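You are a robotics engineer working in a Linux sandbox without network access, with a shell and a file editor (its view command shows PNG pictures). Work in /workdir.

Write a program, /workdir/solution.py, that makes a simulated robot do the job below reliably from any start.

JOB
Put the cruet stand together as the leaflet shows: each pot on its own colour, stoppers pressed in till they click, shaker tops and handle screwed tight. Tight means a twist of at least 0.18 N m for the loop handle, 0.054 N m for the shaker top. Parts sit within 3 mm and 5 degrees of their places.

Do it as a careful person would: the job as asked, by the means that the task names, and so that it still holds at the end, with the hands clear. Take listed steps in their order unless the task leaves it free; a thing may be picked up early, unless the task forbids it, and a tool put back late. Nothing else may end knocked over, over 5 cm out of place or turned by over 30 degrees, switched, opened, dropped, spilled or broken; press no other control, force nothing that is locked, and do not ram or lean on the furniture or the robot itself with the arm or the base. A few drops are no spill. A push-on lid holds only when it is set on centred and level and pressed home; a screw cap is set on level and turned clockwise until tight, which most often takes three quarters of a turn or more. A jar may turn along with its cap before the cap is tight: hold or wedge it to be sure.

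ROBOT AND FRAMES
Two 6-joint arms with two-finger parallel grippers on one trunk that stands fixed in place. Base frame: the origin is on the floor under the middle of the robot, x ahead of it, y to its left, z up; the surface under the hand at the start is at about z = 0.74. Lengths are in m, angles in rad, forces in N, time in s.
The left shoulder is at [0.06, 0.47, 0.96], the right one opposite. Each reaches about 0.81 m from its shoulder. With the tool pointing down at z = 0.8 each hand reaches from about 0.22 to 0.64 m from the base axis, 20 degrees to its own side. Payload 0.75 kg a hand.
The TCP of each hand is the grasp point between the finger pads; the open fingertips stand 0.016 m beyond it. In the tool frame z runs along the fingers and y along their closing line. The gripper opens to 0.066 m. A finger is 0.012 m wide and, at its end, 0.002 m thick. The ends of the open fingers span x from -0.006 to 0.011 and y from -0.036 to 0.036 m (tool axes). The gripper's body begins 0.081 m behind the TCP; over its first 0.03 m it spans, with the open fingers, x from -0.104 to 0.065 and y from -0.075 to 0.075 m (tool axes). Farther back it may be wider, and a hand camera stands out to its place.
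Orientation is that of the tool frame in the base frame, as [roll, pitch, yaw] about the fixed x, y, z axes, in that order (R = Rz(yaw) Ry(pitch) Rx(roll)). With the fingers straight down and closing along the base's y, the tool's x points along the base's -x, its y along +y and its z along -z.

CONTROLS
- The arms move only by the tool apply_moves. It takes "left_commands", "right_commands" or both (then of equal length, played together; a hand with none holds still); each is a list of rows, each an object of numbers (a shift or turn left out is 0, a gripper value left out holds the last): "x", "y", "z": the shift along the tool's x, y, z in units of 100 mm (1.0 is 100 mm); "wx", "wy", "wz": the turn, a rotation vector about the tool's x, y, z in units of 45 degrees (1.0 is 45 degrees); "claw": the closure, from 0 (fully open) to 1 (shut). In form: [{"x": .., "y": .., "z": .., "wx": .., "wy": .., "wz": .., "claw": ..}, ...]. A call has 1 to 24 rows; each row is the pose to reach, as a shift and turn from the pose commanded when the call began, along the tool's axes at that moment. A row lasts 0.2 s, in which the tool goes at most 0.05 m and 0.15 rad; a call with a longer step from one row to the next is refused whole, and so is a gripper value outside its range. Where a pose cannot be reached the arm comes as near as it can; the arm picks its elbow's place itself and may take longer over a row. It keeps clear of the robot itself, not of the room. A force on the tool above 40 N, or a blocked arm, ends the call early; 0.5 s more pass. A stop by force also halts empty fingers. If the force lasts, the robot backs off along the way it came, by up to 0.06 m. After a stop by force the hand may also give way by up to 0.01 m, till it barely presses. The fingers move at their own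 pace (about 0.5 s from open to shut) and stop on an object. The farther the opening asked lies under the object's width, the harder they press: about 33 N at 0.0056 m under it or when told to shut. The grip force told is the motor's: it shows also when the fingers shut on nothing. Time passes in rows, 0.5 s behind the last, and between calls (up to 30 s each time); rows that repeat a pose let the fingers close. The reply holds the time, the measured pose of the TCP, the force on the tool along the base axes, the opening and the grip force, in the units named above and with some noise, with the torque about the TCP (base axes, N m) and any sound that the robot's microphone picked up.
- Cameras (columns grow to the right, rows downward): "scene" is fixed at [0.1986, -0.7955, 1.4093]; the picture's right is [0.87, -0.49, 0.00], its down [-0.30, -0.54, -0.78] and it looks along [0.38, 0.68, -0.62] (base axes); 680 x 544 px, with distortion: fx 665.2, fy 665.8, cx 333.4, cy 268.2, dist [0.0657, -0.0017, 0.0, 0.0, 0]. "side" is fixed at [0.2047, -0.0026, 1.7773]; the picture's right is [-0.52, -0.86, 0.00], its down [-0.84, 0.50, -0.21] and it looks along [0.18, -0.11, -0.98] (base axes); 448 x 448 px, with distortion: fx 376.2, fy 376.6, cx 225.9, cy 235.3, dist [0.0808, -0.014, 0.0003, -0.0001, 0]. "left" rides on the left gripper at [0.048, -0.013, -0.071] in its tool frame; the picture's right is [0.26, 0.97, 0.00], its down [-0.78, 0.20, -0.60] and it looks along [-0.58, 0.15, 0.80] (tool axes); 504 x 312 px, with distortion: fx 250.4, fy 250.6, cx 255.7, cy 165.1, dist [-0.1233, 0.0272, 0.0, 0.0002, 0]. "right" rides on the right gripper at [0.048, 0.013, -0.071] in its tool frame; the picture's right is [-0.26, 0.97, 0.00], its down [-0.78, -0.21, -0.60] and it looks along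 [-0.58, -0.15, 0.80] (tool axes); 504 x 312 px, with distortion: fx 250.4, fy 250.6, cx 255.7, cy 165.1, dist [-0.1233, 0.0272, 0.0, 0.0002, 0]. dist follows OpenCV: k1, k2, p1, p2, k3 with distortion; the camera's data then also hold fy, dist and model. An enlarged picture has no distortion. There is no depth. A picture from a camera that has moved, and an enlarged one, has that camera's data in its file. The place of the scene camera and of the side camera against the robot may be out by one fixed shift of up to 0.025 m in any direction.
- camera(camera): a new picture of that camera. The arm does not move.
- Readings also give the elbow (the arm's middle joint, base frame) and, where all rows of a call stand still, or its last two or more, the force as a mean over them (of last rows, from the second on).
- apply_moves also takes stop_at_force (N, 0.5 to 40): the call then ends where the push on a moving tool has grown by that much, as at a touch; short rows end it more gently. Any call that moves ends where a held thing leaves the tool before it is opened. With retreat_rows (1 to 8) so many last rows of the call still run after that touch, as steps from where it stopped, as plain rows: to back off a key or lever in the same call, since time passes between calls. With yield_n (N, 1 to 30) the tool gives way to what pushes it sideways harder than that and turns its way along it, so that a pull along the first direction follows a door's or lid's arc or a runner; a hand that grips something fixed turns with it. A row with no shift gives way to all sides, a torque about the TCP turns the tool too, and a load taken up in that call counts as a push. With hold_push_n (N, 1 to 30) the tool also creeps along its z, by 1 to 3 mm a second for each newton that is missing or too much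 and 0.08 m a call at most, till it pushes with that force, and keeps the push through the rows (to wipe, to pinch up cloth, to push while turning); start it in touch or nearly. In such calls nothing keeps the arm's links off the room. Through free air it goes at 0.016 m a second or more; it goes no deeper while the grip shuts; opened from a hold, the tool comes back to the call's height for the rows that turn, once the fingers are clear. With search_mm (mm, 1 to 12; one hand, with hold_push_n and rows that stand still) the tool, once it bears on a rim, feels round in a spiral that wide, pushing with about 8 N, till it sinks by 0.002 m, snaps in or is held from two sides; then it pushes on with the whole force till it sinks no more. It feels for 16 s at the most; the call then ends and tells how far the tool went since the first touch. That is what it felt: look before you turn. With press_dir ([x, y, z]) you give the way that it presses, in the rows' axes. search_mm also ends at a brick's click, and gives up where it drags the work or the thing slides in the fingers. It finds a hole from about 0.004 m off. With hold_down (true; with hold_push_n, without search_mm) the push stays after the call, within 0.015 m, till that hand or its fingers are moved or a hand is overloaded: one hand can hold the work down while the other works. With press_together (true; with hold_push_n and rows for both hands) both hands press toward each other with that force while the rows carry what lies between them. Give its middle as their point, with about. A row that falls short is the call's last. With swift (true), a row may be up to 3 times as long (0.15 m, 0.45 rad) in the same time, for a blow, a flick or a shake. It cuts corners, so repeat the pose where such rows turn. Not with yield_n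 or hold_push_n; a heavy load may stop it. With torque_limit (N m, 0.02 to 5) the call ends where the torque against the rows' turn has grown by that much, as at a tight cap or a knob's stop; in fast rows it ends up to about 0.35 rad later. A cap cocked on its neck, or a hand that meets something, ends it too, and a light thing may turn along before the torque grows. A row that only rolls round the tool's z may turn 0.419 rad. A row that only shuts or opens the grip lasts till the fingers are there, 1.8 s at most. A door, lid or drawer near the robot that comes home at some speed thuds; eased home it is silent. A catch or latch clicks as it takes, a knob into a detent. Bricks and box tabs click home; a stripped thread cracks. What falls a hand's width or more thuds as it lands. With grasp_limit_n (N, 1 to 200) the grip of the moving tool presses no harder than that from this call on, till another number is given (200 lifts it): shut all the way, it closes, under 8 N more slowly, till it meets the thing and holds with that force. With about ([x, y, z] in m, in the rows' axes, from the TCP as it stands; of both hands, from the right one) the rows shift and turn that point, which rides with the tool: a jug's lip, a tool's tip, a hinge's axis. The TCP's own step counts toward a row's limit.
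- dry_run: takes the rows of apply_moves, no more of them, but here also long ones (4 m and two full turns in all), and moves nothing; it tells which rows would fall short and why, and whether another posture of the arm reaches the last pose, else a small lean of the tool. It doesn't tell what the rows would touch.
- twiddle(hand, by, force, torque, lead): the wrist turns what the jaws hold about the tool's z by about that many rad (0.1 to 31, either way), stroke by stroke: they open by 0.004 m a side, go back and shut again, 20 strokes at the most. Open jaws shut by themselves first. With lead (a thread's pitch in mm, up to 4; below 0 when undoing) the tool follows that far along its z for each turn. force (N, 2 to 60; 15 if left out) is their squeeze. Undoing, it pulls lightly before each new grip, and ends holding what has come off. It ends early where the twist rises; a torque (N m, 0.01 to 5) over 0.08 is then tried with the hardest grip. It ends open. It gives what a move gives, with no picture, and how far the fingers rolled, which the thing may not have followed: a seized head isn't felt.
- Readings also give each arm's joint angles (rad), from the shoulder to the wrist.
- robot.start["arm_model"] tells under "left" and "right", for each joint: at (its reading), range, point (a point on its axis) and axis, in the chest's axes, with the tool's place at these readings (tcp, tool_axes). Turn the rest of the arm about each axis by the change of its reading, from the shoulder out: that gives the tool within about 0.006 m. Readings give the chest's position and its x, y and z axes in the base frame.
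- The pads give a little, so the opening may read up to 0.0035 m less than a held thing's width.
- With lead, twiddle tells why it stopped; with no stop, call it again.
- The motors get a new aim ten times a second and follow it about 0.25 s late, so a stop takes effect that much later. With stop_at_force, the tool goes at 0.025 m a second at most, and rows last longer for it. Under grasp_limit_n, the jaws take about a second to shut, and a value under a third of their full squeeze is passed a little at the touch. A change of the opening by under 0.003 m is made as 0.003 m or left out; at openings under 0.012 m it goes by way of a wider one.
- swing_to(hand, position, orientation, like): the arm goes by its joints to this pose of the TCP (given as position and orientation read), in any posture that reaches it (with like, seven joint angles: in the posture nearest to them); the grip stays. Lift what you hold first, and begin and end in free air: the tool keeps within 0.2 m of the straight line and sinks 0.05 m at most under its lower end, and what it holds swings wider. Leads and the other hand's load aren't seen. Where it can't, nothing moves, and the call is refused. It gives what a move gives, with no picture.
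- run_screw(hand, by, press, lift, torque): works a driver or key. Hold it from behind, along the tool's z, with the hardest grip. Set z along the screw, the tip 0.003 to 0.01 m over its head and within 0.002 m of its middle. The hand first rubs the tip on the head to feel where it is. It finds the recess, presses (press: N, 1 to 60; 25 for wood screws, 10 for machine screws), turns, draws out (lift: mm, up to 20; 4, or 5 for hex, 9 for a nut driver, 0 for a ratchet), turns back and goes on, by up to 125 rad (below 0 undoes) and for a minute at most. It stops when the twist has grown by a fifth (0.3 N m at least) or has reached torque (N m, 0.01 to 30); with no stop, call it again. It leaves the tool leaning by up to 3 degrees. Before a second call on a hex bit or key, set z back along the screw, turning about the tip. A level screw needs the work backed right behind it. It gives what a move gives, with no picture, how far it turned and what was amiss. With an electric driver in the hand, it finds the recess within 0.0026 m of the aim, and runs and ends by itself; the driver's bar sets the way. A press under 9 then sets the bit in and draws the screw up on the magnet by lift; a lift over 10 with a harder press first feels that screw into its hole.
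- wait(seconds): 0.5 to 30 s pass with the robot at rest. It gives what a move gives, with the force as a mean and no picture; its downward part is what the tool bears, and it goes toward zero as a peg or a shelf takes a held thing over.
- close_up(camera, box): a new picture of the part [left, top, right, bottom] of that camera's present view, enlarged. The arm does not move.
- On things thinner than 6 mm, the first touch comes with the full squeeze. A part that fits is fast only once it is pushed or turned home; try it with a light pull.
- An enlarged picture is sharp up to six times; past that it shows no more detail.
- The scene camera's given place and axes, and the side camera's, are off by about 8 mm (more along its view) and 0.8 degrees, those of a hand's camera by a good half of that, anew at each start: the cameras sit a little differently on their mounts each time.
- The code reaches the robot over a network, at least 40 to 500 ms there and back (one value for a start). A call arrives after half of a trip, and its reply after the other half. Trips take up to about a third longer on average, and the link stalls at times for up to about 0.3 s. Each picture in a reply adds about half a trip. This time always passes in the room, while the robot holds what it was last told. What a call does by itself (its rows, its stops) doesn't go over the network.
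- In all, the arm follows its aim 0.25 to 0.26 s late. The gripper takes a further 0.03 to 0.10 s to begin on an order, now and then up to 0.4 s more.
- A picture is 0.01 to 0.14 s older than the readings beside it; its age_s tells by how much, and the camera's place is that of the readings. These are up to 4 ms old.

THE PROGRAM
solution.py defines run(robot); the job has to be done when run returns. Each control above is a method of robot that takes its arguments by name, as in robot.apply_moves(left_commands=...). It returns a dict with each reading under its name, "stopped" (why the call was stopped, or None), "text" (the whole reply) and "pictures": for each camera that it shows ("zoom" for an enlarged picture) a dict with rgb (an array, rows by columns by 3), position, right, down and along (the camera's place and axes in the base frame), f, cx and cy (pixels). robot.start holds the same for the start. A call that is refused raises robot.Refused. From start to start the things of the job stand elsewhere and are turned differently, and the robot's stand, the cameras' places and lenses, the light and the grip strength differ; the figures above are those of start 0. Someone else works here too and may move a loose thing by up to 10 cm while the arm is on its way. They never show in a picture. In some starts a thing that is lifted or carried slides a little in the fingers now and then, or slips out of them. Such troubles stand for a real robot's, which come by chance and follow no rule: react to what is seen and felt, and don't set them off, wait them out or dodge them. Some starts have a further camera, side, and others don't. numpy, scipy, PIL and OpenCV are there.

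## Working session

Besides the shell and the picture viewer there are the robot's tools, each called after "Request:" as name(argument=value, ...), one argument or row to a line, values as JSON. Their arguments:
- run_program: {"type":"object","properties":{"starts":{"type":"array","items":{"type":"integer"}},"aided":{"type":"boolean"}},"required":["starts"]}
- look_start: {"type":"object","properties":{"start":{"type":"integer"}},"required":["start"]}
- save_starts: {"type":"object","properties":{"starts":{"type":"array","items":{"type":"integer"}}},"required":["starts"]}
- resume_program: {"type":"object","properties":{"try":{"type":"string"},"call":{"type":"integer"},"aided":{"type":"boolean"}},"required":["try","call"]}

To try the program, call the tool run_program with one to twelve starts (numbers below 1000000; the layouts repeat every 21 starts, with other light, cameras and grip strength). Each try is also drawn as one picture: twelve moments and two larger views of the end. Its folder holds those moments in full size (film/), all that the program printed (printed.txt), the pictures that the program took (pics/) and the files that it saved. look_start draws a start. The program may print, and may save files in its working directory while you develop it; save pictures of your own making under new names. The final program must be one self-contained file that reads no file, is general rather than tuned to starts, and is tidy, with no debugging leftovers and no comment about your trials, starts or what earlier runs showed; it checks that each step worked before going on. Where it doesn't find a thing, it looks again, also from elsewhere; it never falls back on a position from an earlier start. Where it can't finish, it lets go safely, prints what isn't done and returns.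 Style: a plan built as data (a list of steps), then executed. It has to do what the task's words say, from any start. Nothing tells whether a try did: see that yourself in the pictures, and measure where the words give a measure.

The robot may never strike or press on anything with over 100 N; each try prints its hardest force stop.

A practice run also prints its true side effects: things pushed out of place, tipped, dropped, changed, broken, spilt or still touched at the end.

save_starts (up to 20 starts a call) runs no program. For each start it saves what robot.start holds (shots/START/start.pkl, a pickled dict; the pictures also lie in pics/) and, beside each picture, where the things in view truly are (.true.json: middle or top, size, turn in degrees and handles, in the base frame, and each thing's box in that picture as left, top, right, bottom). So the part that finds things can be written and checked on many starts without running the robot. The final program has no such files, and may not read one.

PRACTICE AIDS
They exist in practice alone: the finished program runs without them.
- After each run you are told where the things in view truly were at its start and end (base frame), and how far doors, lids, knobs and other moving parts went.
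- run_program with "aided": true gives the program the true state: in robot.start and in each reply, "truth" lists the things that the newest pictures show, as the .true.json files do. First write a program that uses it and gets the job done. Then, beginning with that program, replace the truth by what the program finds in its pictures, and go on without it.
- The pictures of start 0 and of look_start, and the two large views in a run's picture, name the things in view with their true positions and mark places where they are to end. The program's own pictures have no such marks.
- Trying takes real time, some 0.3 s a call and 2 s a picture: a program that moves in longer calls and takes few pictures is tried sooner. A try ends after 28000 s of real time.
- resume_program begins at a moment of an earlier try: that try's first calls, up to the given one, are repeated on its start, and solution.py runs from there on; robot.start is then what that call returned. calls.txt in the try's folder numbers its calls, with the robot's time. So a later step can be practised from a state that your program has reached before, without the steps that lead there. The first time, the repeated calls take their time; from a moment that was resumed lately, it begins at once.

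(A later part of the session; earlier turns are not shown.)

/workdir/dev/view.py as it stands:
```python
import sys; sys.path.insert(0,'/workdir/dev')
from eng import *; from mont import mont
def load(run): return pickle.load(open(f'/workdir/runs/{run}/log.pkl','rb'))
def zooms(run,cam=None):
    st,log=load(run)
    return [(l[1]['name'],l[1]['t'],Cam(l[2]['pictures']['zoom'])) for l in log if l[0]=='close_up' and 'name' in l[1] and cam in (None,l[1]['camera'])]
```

```bash
cd /workdir; ls; ls dev tmp runs
```

```text
dev
pics
runs
shots
solution.py
start0
tmp
dev:
G.json
__pycache__
arm.py
base.py
eng.py
fitgeo.py
geo.py
handcal.py
hc2.py
kin.py
mont.py
view.py

runs:
003_start0
004_start2
004_start23
004_start5
005_start2
005_start20
005_start3
005_start7
006_start18
006_start2
006_start5
007_start1
007_start11

tmp:
cams.pkl
hc.pkl
items.pkl
lay.py
leaf.png
m.png
or0.png
or1.png
ortho.py
parts.png
sc0.png
sc1.png
sc2.png
sc3.png
```

```bash
cd /workdir; cat dev/base.py dev/arm.py dev/eng.py dev/geo.py; cat dev/G.json
```

```text
import numpy as np, cv2, time, pickle
from scipy.spatial.transform import Rotation as Rot
def rv(v): return Rot.from_rotvec(v).as_matrix()
def lg(R): return Rot.from_matrix(R).as_rotvec()
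def rpy(o): return Rot.from_euler('xyz',o).as_matrix()
def unit(v): v=np.asarray(v,float); return v/np.linalg.norm(v)
DOWN=np.diag([-1.,1,-1])
SH={'left':np.array([.06,.47,.96]),'right':np.array([.06,-.47,.96])}
def ori(az,tilt=0,roll=0):
    """fingers lean toward azimuth az by tilt; camera on the near side"""
    return rv([0,0,az])@rv([0,-tilt,0])@DOWN@rv([0,0,roll])
class Bot:
    def __init__(s,robot):
        s.r=robot; s.last=robot.start; s.log=[]; s.t0=time.time()
    def pose(s,h): return np.array(s.last[h+'_position']),rpy(s.last[h+'_orientation'])
    def call(s,name,**k):
        t=time.time(); r=getattr(s.r,name)(**k)
        if 'clock' in r: s.last=r
        s.log.append((name,k,{a:b for a,b in r.items()},time.time()-t))
        return r
    def rows(s,h,p,R,speed=.04,wspeed=.12,claw=None,hold=0):
        p0,R0=s.pose(h); d=R0.T@(p-p0); w=lg(R0.T@R)
        n=int(max(1,np.ceil(np.linalg.norm(d)/speed),np.ceil(np.linalg.norm(w)/wspeed)))
        out=[]
        for i in list(range(1,n+1))+[n]*hold:
            f=i/n; r=dict(zip(['x','y','z','wx','wy','wz'],[float(v) for v in np.r_[d*f*10,w*f/(np.pi/4)]]))
            if claw is not None: r['claw']=claw
            out.append(r)
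        return out
    def go(s,h,p,R,speed=.04,wspeed=.12,claw=None,hold=0,**k):
        p=np.asarray(p,float)
        for _ in range(5):
            rows=s.rows(h,p,R,speed,wspeed,claw,hold)
            r=s.call('apply_moves',**{h+'_commands':rows[:24]},**k)
            if len(rows)<=24 or r['stopped']: return r
    def err(s,h,p,R):
        p0,R0=s.pose(h); return (p-p0)*1000, np.degrees(lg(R@R0.T))
    def grip(s,h,claw,**k): return s.call('apply_moves',**{h+'_commands':[{'claw':claw}]},**k)
    def save(s,name='log.pkl'): pickle.dump((s.r.start,s.log),open(name,'wb'))
from base import *
JI=[0,1,3,4,5,6]
def Ry(a): c,s=np.cos(a),np.sin(a); return np.array([[c,0,s],[0,1,0],[-s,0,c]])
def Rz(a): c,s=np.cos(a),np.sin(a); return np.array([[c,-s,0],[s,c,0],[0,0,1]])
def Rx(a): c,s=np.cos(a),np.sin(a); return np.array([[1,0,0],[0,c,-s],[0,s,c]])
TL=np.array([[0,0,1],[0,1,0],[-1,0,0.]])
def fk(h,q):
    m=-1 if h=='left' else 1
    R=Rz(m*q[0]); A=[m*R[:,2],R[:,1],R[:,1]]; P=[SH[h],SH[h]]
    R=R@Ry(q[1]); P.append(P[-1]+R@[.05955,0,.3]); R=R@Ry(q[2]-np.pi/2); w=P[-1]+.3*R[:,0]
    A.append(m*R[:,0]); R=R@Rx(m*q[3]); A.append(R[:,1]); R=R@Ry(q[4]); A.append(m*R[:,0]); R=R@Rx(m*q[5])
    p=w+.1997*R[:,0]; A=np.array(A); P=np.array(P+[w]*3)
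    return p,R@TL,np.vstack([np.cross(A,p-P).T,A.T])
def refine(h,q,p,R):
    for _ in range(4):
        p0,R0,J=fk(h,q); q=q+np.linalg.solve(J.T@J+1e-8*np.eye(6),J.T@np.r_[p-p0,lg(R@R0.T)])
    return q
import numpy as np, cv2
from base import *
class Cam:
    def __init__(s,pic):
        s.p=np.array(pic['position'],float); R=np.stack([pic['right'],pic['down'],pic['along']],1)
        U,_,V=np.linalg.svd(R); s.R=U@V
        s.f=np.array([pic['f'],pic.get('fy',pic['f'])]); s.c=np.array([pic['cx'],pic['cy']]); s.k=np.array(pic.get('dist',np.zeros(5)),float)
        s.rgb=pic['rgb']; s.img=s.rgb.astype(np.float32); s.H,s.W=s.rgb.shape[:2]
    def proj(s,P,p=None,R=None):
        q=(P-(s.p if p is None else p))@(s.R if R is None else R); z=np.maximum(q[...,2],1e-4)
        x=q[...,0]/z; y=q[...,1]/z; r2=np.minimum(x*x+y*y,3); k=s.k; g=1+k[0]*r2+k[1]*r2*r2
        return np.stack([x*g+2*k[2]*x*y+k[3]*(r2+2*x*x),y*g+2*k[3]*x*y+k[2]*(r2+2*y*y)],-1)*s.f+s.c
    def ray(s,uv):
        uv=np.asarray(uv,float); K=np.array([[s.f[0],0,s.c[0]],[0,s.f[1],s.c[1]],[0,0,1]])
        n=cv2.undistortPoints(uv.reshape(-1,1,2),K,s.k).reshape(uv.shape)
        return np.concatenate([n,np.ones(n.shape[:-1]+(1,))],-1)@s.R.T
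    def onz(s,uv,z):
        d=s.ray(uv); return s.p+d*((z-s.p[2])/d[...,2])[...,None]
class Lathe:
    """profile runs counter-clockwise in (r,z): bottom outward, up, top inward. mm"""
    def __init__(s,prof,at=(0,0,0),R=np.eye(3),marks=()):
        s.prof=np.array(prof,float)/1000; s.o=np.array(at,float)/1000; s.R=R; s.marks=marks
    def samples(s,eye,step):
        """returns index data: seg/vertex index, frac, angle, kind(0 circle,1 line)"""
        e=(eye-s.o)@s.R; P=s.prof; d=np.diff(P,axis=0); L=np.hypot(*d.T); n=np.stack([d[:,1],-d[:,0]],1)/L[:,None]
        re=np.hypot(e[0],e[1]); a0=np.arctan2(e[1],e[0])
        A=n[:,0]*re; B=n[:,1]*(e[2]-P[:-1,1])-n[:,0]*P[:-1,0]   # facing: A cos(a-a0)+B>0
        out=[]; closed=np.allclose(P[0],P[-1])
        for i in range(len(d)):
            if abs(A[i])>abs(B[i]) and n[i,0]>0:
                da=np.arccos(-B[i]/A[i]); m=int(round(L[i]/step))
                for sg in (1,-1):
                    for t in (np.arange(m)+.5)/max(m,1): out.append((i,t,a0+sg*da,1))
            j=i-1
            if (i==0 and not closed) or P[i,0]<1e-5: continue
            m=max(12,int(2*np.pi*P[i,0]/step)); a=np.arange(m)*2*np.pi/m
            f1=A[i]*np.cos(a-a0)+B[i]>0; f0=A[j]*np.cos(a-a0)+B[j]>0
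            convex=d[j,0]*d[i,1]-d[j,1]*d[i,0]>0
            ok=(f0!=f1)&convex
            if i in s.marks: ok|=f0|f1
            out+=[(i,0,x,0) for x in a[ok]]
        return np.array(out).reshape(-1,4)
    def points(s,S):
        i=S[:,0].astype(int); d=s.prof[i+1]-s.prof[i]; q=s.prof[i]+d*S[:,1:2]; c,n=np.cos(S[:,2]),np.sin(S[:,2])
        P=np.stack([q[:,0]*c,q[:,0]*n,q[:,1]],1)
        T=np.where(S[:,3:]>0,np.stack([d[:,0]*c,d[:,0]*n,d[:,1]],1),np.stack([-n,c,0*c],1)); T/=np.linalg.norm(T,axis=1)[:,None]
        return P@s.R.T+s.o,T@s.R.T
    def hides(s,eye,P,eps=.0012):
        e=(eye-s.o)@s.R; D=(P-eye)@s.R; L=np.linalg.norm(D,axis=1)[:,None]; D=D/L
        r0,z0=s.prof[:-1].T; dr,dz=np.diff(s.prof,axis=0).T
        dx,dy,dw=D[:,0:1],D[:,1:2],D[:,2:3]
        u0=r0*dz+dr*(e[2]-z0); u1=dr*dw
        a=dz**2*(dx*dx+dy*dy)-u1*u1; b=dz**2*(e[0]*dx+e[1]*dy)-u0*u1; c=dz**2*(e[0]**2+e[1]**2)-u0*u0
        disc=b*b-a*c; flat=np.abs(dz)<1e-7; ok=(disc>0)|flat; sq=np.sqrt(np.maximum(disc,0))*~flat; a=np.where(np.abs(a)<1e-20,1e-20,a)
        hit=np.zeros(len(P),bool); 
        ts=[(-b+sg*sq)/a for sg in (1,-1)]
        for t in ts:
            r=np.hypot(e[0]+t*dx,e[1]+t*dy); z=e[2]+t*dw; w=((r-r0)*dr+(z-z0)*dz)/(dr*dr+dz*dz)
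            hit|=(ok&(t>0)&(t<L-eps)&(w>=0)&(w<=1)&(np.abs((r-r0)*dz-(z-z0)*dr)<1e-7)).any(1)
        return hit
def edges(cam,uv,nrm,rng,sig=1.0,tan=2):
    """strongest nearby edge along each normal -> offset, strength"""
    st=.5 if rng<10 else 1.; t=np.arange(-rng-3*sig,rng+3*sig+.01,st); tg=nrm[:,::-1]*[1,-1]; prof=0
    for k in np.linspace(-tan,tan,3):
        q=(uv[:,None]+nrm[:,None]*t[None,:,None]+tg[:,None]*k).astype(np.float32)
        prof=prof+cv2.remap(cam.img,q[...,0],q[...,1],cv2.INTER_LINEAR,borderMode=cv2.BORDER_REPLICATE)/3
    from scipy.ndimage import gaussian_filter1d
    g=np.linalg.norm(gaussian_filter1d(prof,sig/st,axis=1,order=1),axis=2)/st
    pk=(g[:,1:-1]>g[:,:-2])&(g[:,1:-1]>=g[:,2:]); sc=np.where(pk,np.sqrt(g[:,1:-1]),0)*np.exp(-.5*(t[1:-1]/(rng*.7))**2)*(np.abs(t[1:-1])<=rng)
    j=sc.argmax(1)+1; i=np.arange(len(uv)); a,b,c=g[i,j-1],g[i,j],g[i,j+1]
    off=t[j]+st*np.clip(.5*(a-c)/np.minimum(a-2*b+c,-1e-6),-.5,.5)
    return off,np.where(sc.max(1)>0,b,0)
def normals(cam,P,T):
    uv=cam.proj(P); t=cam.proj(P+T*1e-4)-uv; t/=np.linalg.norm(t,axis=1)[:,None]+1e-12
    return uv,t[:,::-1]*[1,-1]
def visible(cam,shape,o,R,step):
    eye=(cam.p-o)@R; out=[]
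    for l in shape:
        S=l.samples(eye,step); P,T=l.points(S); v=np.ones(len(P),bool)
        Pe=P; 
        # push outward off the silhouette so that own surface does not hide it
        for m in shape:
            if len(P): v&=~m.hides(eye,P,.0012 if m is not l else .0025)
        uv=cam.proj(P@R.T+o); v&=(uv>3).all(1)&(uv<[cam.W-4,cam.H-4]).all(1)
        out.append(S[v])
    return out
def pts(shape,SS,o,R):
    PT=[l.points(S) for l,S in zip(shape,SS)]
    return np.vstack([p for p,t in PT])@R.T+o,np.vstack([t for p,t in PT])@R.T
def draw(cam,items,scale=1):
    im=cv2.resize(cam.rgb[:,:,::-1],None,fx=scale,fy=scale,interpolation=cv2.INTER_CUBIC)
    for shape,o,R in items:
        step=np.linalg.norm(o-cam.p)/cam.f[0]*5/scale
        P,T=pts(shape,visible(cam,shape,o,R,step),o,R)
        for u in (cam.proj(P)+.5)*scale-.5: cv2.circle(im,tuple(int(round(a*8)) for a in u),6,(255,0,255),-1,cv2.LINE_AA,3)
    return im
import sys; sys.path.insert(0,'/workdir/dev')
from view import *
from scipy.optimize import least_squares
import json,os
RX=rv([np.pi/2,0,0])
G={
'collar':dict(r=10,c=.8,h=4.5,hc=1.2),
'cruet':dict(r=21,c=1,z1=66,z2=92,rn=10,cn=.8,h=6,hc=1.),
'shaker':dict(r=18,c=1,z1=50,z2=53,rs=15.5,rn=14.5,cn=.8,h=11.5,hc=.8),
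'crock':dict(r=18,c=1,cn=.6,h=14.5,hc=1.),
'liner':dict(r=14,c=1,z1=42,rf=18,cn=1,h=10.5,hc=1.),
'lid':dict(rs=10,z1=6,r=18,z2=9,z3=11,rk0=5,z4=14,rk=7,z5=23,rt=4),
'top':dict(r=18,z1=12,r2=15.5,z2=17,r3=10),
'stopper':dict(rp=6,c=1,z1=10,z2=13,rw=8,zw=15,rh=10,z3=19,z4=31,rt=6.5),
'handle':dict(z1=4,r1=8,r2=6,z2=95,rt=4.5),
'base':dict(h=10,c=1.5,D=56,rb=21.5,rs=18.5,w=3.5,hr=3,rp=4,zf=0.2),
'gallery':dict(D=54,rb=22.5,rs=19.5,w=3,h=7,rh=10,hh=4.5,hc=1.2),
}
if os.path.exists('/workdir/dev/G.json'):
    for k,v in json.load(open('/workdir/dev/G.json')).items(): G[k].update({a:b for a,b in v.items() if a in G[k]})
def shape(k,g):
    g=type('g',(),g)
    if k=='collar': return [Lathe([(0,0),(g.r-g.c,0),(g.r,g.c),(g.r,30-g.c),(g.r-g.c,30),(g.h+g.hc,30),(g.h,30-g.hc),(g.h,2)],marks=(6,))]
    if k=='cruet': return [Lathe([(0,0),(g.r-g.c,0),(g.r,g.c),(g.r,g.z1),(g.rn,g.z2),(g.rn,108-g.cn),(g.rn-g.cn,108),(g.h+g.hc,108),(g.h,108-g.hc),(g.h,80)],marks=(8,))]
    if k=='shaker': return [Lathe([(0,0),(g.r-g.c,0),(g.r,g.c),(g.r,g.z1),(g.rs,g.z2),(g.rn,g.z2),(g.rn,61-g.cn),(g.rn-g.cn,61),(g.h+g.hc,61),(g.h,61-g.hc),(g.h,30)],marks=(9,))]
    if k=='crock': return [Lathe([(0,0),(g.r-g.c,0),(g.r,g.c),(g.r,52-g.cn),(g.r-g.cn,52),(g.h+g.hc,52),(g.h,52-g.hc),(g.h,4)],marks=(6,))]
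    if k=='liner': return [Lathe([(0,0),(g.r-g.c,0),(g.r,g.c),(g.r,g.z1),(g.rf,g.z1),(g.rf,51-g.cn),(g.rf-g.cn,51),(g.h+g.hc,51),(g.h,51-g.hc),(g.h,4)],marks=(8,))]
    if k=='lid': return [Lathe([(0,0),(g.rs,0),(g.rs,g.z1),(g.r,g.z1),(g.r,g.z2),(g.rk0,g.z3),(g.rk,g.z4),(g.rk,g.z5),(g.rt,27),(0,27)])]
    if k=='top': return [Lathe([(0,0),(g.r,0),(g.r,g.z1),(g.r2,g.z2),(g.r3,20),(0,20)],marks=(4,))]
    if k=='stopper': return [Lathe([(0,0),(g.rp-g.c,0),(g.rp,g.c),(g.rp,g.z1),(10.5,g.z1),(10.5,g.z2),(g.rw,g.z2),(g.rw,g.zw),(g.rh,g.z3),(g.rh,g.z4),(g.rt,35),(0,35)])]
    if k=='handle':
        a=np.arange(13)*np.pi/6; Rr=26-g.rt
        return [Lathe([(0,0),(12,0),(12,g.z1),(g.r1,g.z1),(g.r2,g.z2),(0,g.z2)]),Lathe(np.stack([Rr+g.rt*np.cos(a),g.rt*np.sin(a)],1).round(9),at=(0,0,117),R=RX)]
    if k=='base':
        o=[Lathe([(0,0),(86,0),(86,g.h-g.c),(86-g.c,g.h),(0,g.h)]),Lathe([(g.rp,g.h),(g.rp,73),(g.rp-1,74),(0,74)])]
        for i in range(6):
            r=g.rb if i in (5,0,1) else g.rs; a=np.pi/2+i*np.pi/3
            o.append(Lathe([(r+g.w,g.h),(r+g.w,g.h+g.hr),(r+1.5,g.h+g.hr),(r,g.h+g.zf),(0,g.h+g.zf)],at=(g.D*np.cos(a),g.D*np.sin(a),0),marks=(3,)))
        return o
    if k=='gallery':
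        o=[Lathe([(0,0),(g.rh,0),(g.rh,19),(g.rh-1,20),(g.hh+g.hc,20),(g.hh,20-g.hc),(g.hh,2)],marks=(5,))]
        for i in range(6):
            r=g.rb if i in (5,0,1) else g.rs; a=np.pi/2+i*np.pi/3
            o.append(Lathe([(r,0),(r+g.w,0),(r+g.w,g.h-.5),(r+g.w-.5,g.h),(r+1,g.h),(r,g.h-1),(r,0)],at=(g.D*np.cos(a),g.D*np.sin(a),0)))
        return o
KIND={'cruet base':'base','spacer collar':'collar','ring gallery':'gallery','mustard crock':'crock','mustard liner':'liner','mustard lid':'lid','loop handle':'handle','shaker top':'top'}
def kind(n): return KIND.get(n,n.split()[-1])
def tpose(t):
    k=kind(t['name']); c=np.array(t['centre']); R=rv([0,0,np.radians(t['yaw'])])
    if t['tilt']==0: return np.r_[c[:2],.74],R
    R=R@rv([np.radians(t['tilt']),0,0]); return c-R[:,2]*t['size'][2]/2,R
def gmap(cam,sig=1.):
    g=cv2.GaussianBlur(cam.img,(0,0),sig); gx=cv2.Sobel(g,-1,1,0)/8; gy=cv2.Sobel(g,-1,0,1)/8
    return gx,gy
def search(cam,sh,o,R,rng=200):
    step=np.linalg.norm(o-cam.p)/cam.f[0]*8
    P,T=pts(sh,visible(cam,sh,o,R,step),o,R); uv,n=normals(cam,P,T); gx,gy=gmap(cam,2)
    acc=np.zeros((2*rng+1,2*rng+1),np.float32); ang=(np.round(np.arctan2(n[:,1],n[:,0])/np.pi*12)%12).astype(int)
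    for b in range(12):
        a=b*np.pi/12; m=np.minimum(np.linalg.norm(gx*np.cos(a)+gy*np.sin(a),axis=2),4)-.7*np.minimum(np.linalg.norm(-gx*np.sin(a)+gy*np.cos(a),axis=2),4); m=np.pad(m.astype(np.float32),rng)
        for u,v in np.round(uv[ang==b]).astype(int): acc+=m[v:v+2*rng+1,u:u+2*rng+1]
    j=np.unravel_index(acc.argmax(),acc.shape); return np.array([j[1]-rng,j[0]-rng]),acc.max()/len(uv)
{"collar": {"r": 9.913065733843291, "c": 0.5221287329740719, "h": 4.549681690219257, "hc": 2.0455196029872624}, "cruet": {"r": 20.88270865747277, "c": 1.1549604424086861, "z1": 66.55067869613877, "z2": 92.51799451408769, "rn": 10.333588138784775, "cn": 1.1514456852265202, "h": 6.751743496700475, "hc": 1.5815585090701694}, "shaker": {"r": 17.898948928484753, "c": 1.1543983127316029, "z1": 50.863023138366046, "z2": 52.99999999999228, "rs": 15.5, "rn": 14.00427036711901, "cn": 0.15606766659771487, "h": 11.036949401104158, "hc": 0.9948655431715957}, "crock": {"r": 17.924688062006307, "c": 1.4485819322430356, "cn": 0.7659374144000143, "h": 14.587748479299446, "hc": 1.2085392553355991}, "liner": {"r": 13.979162968486921, "c": 1.1578671454427591, "z1": 41.50740294576743, "rf": 17.747405444321828, "cn": 0.7184402452187865, "h": 10.902946458799773, "hc": 1.5310970636076022}, "lid": {"rs": 10.0, "z1": 6.292672449603539, "r": 17.923652648674338, "z2": 8.469159866763352, "z3": 10.797194129512008, "rk0": 5.4050951654462684, "z4": 13.830656768142441, "rk": 6.924783120865321, "z5": 22.688446136992695, "rt": 3.1232278941641822}, "top": {"r": 17.882594266865944, "z1": 10.515184389430113, "r2": 15.260347183505923, "z2": 16.65121705577777, "r3": 9.965629628011477}, "stopper": {"rp": 6, "c": 1, "z1": 10, "z2": 13, "rw": 8, "zw": 15, "rh": 10, "z3": 19, "z4": 31, "rt": 6.5}, "handle": {"z1": 4, "r1":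 8, "r2": 6, "z2": 95, "rt": 4.5}, "base": {"h": 9, "c": 1.5, "D": 56, "rb": 22.2347527801213, "rs": 19.21083687246702, "w": 2.8, "hr": 4, "rp": 4, "zf": 1.5}, "gallery": {"D": 56, "rb": 22.3, "rs": 19.3, "w": 2.6, "h": 7, "rh": 10.230168688633652, "hh": 4.777002923780724, "hc": 0.39261196569138845}}
```

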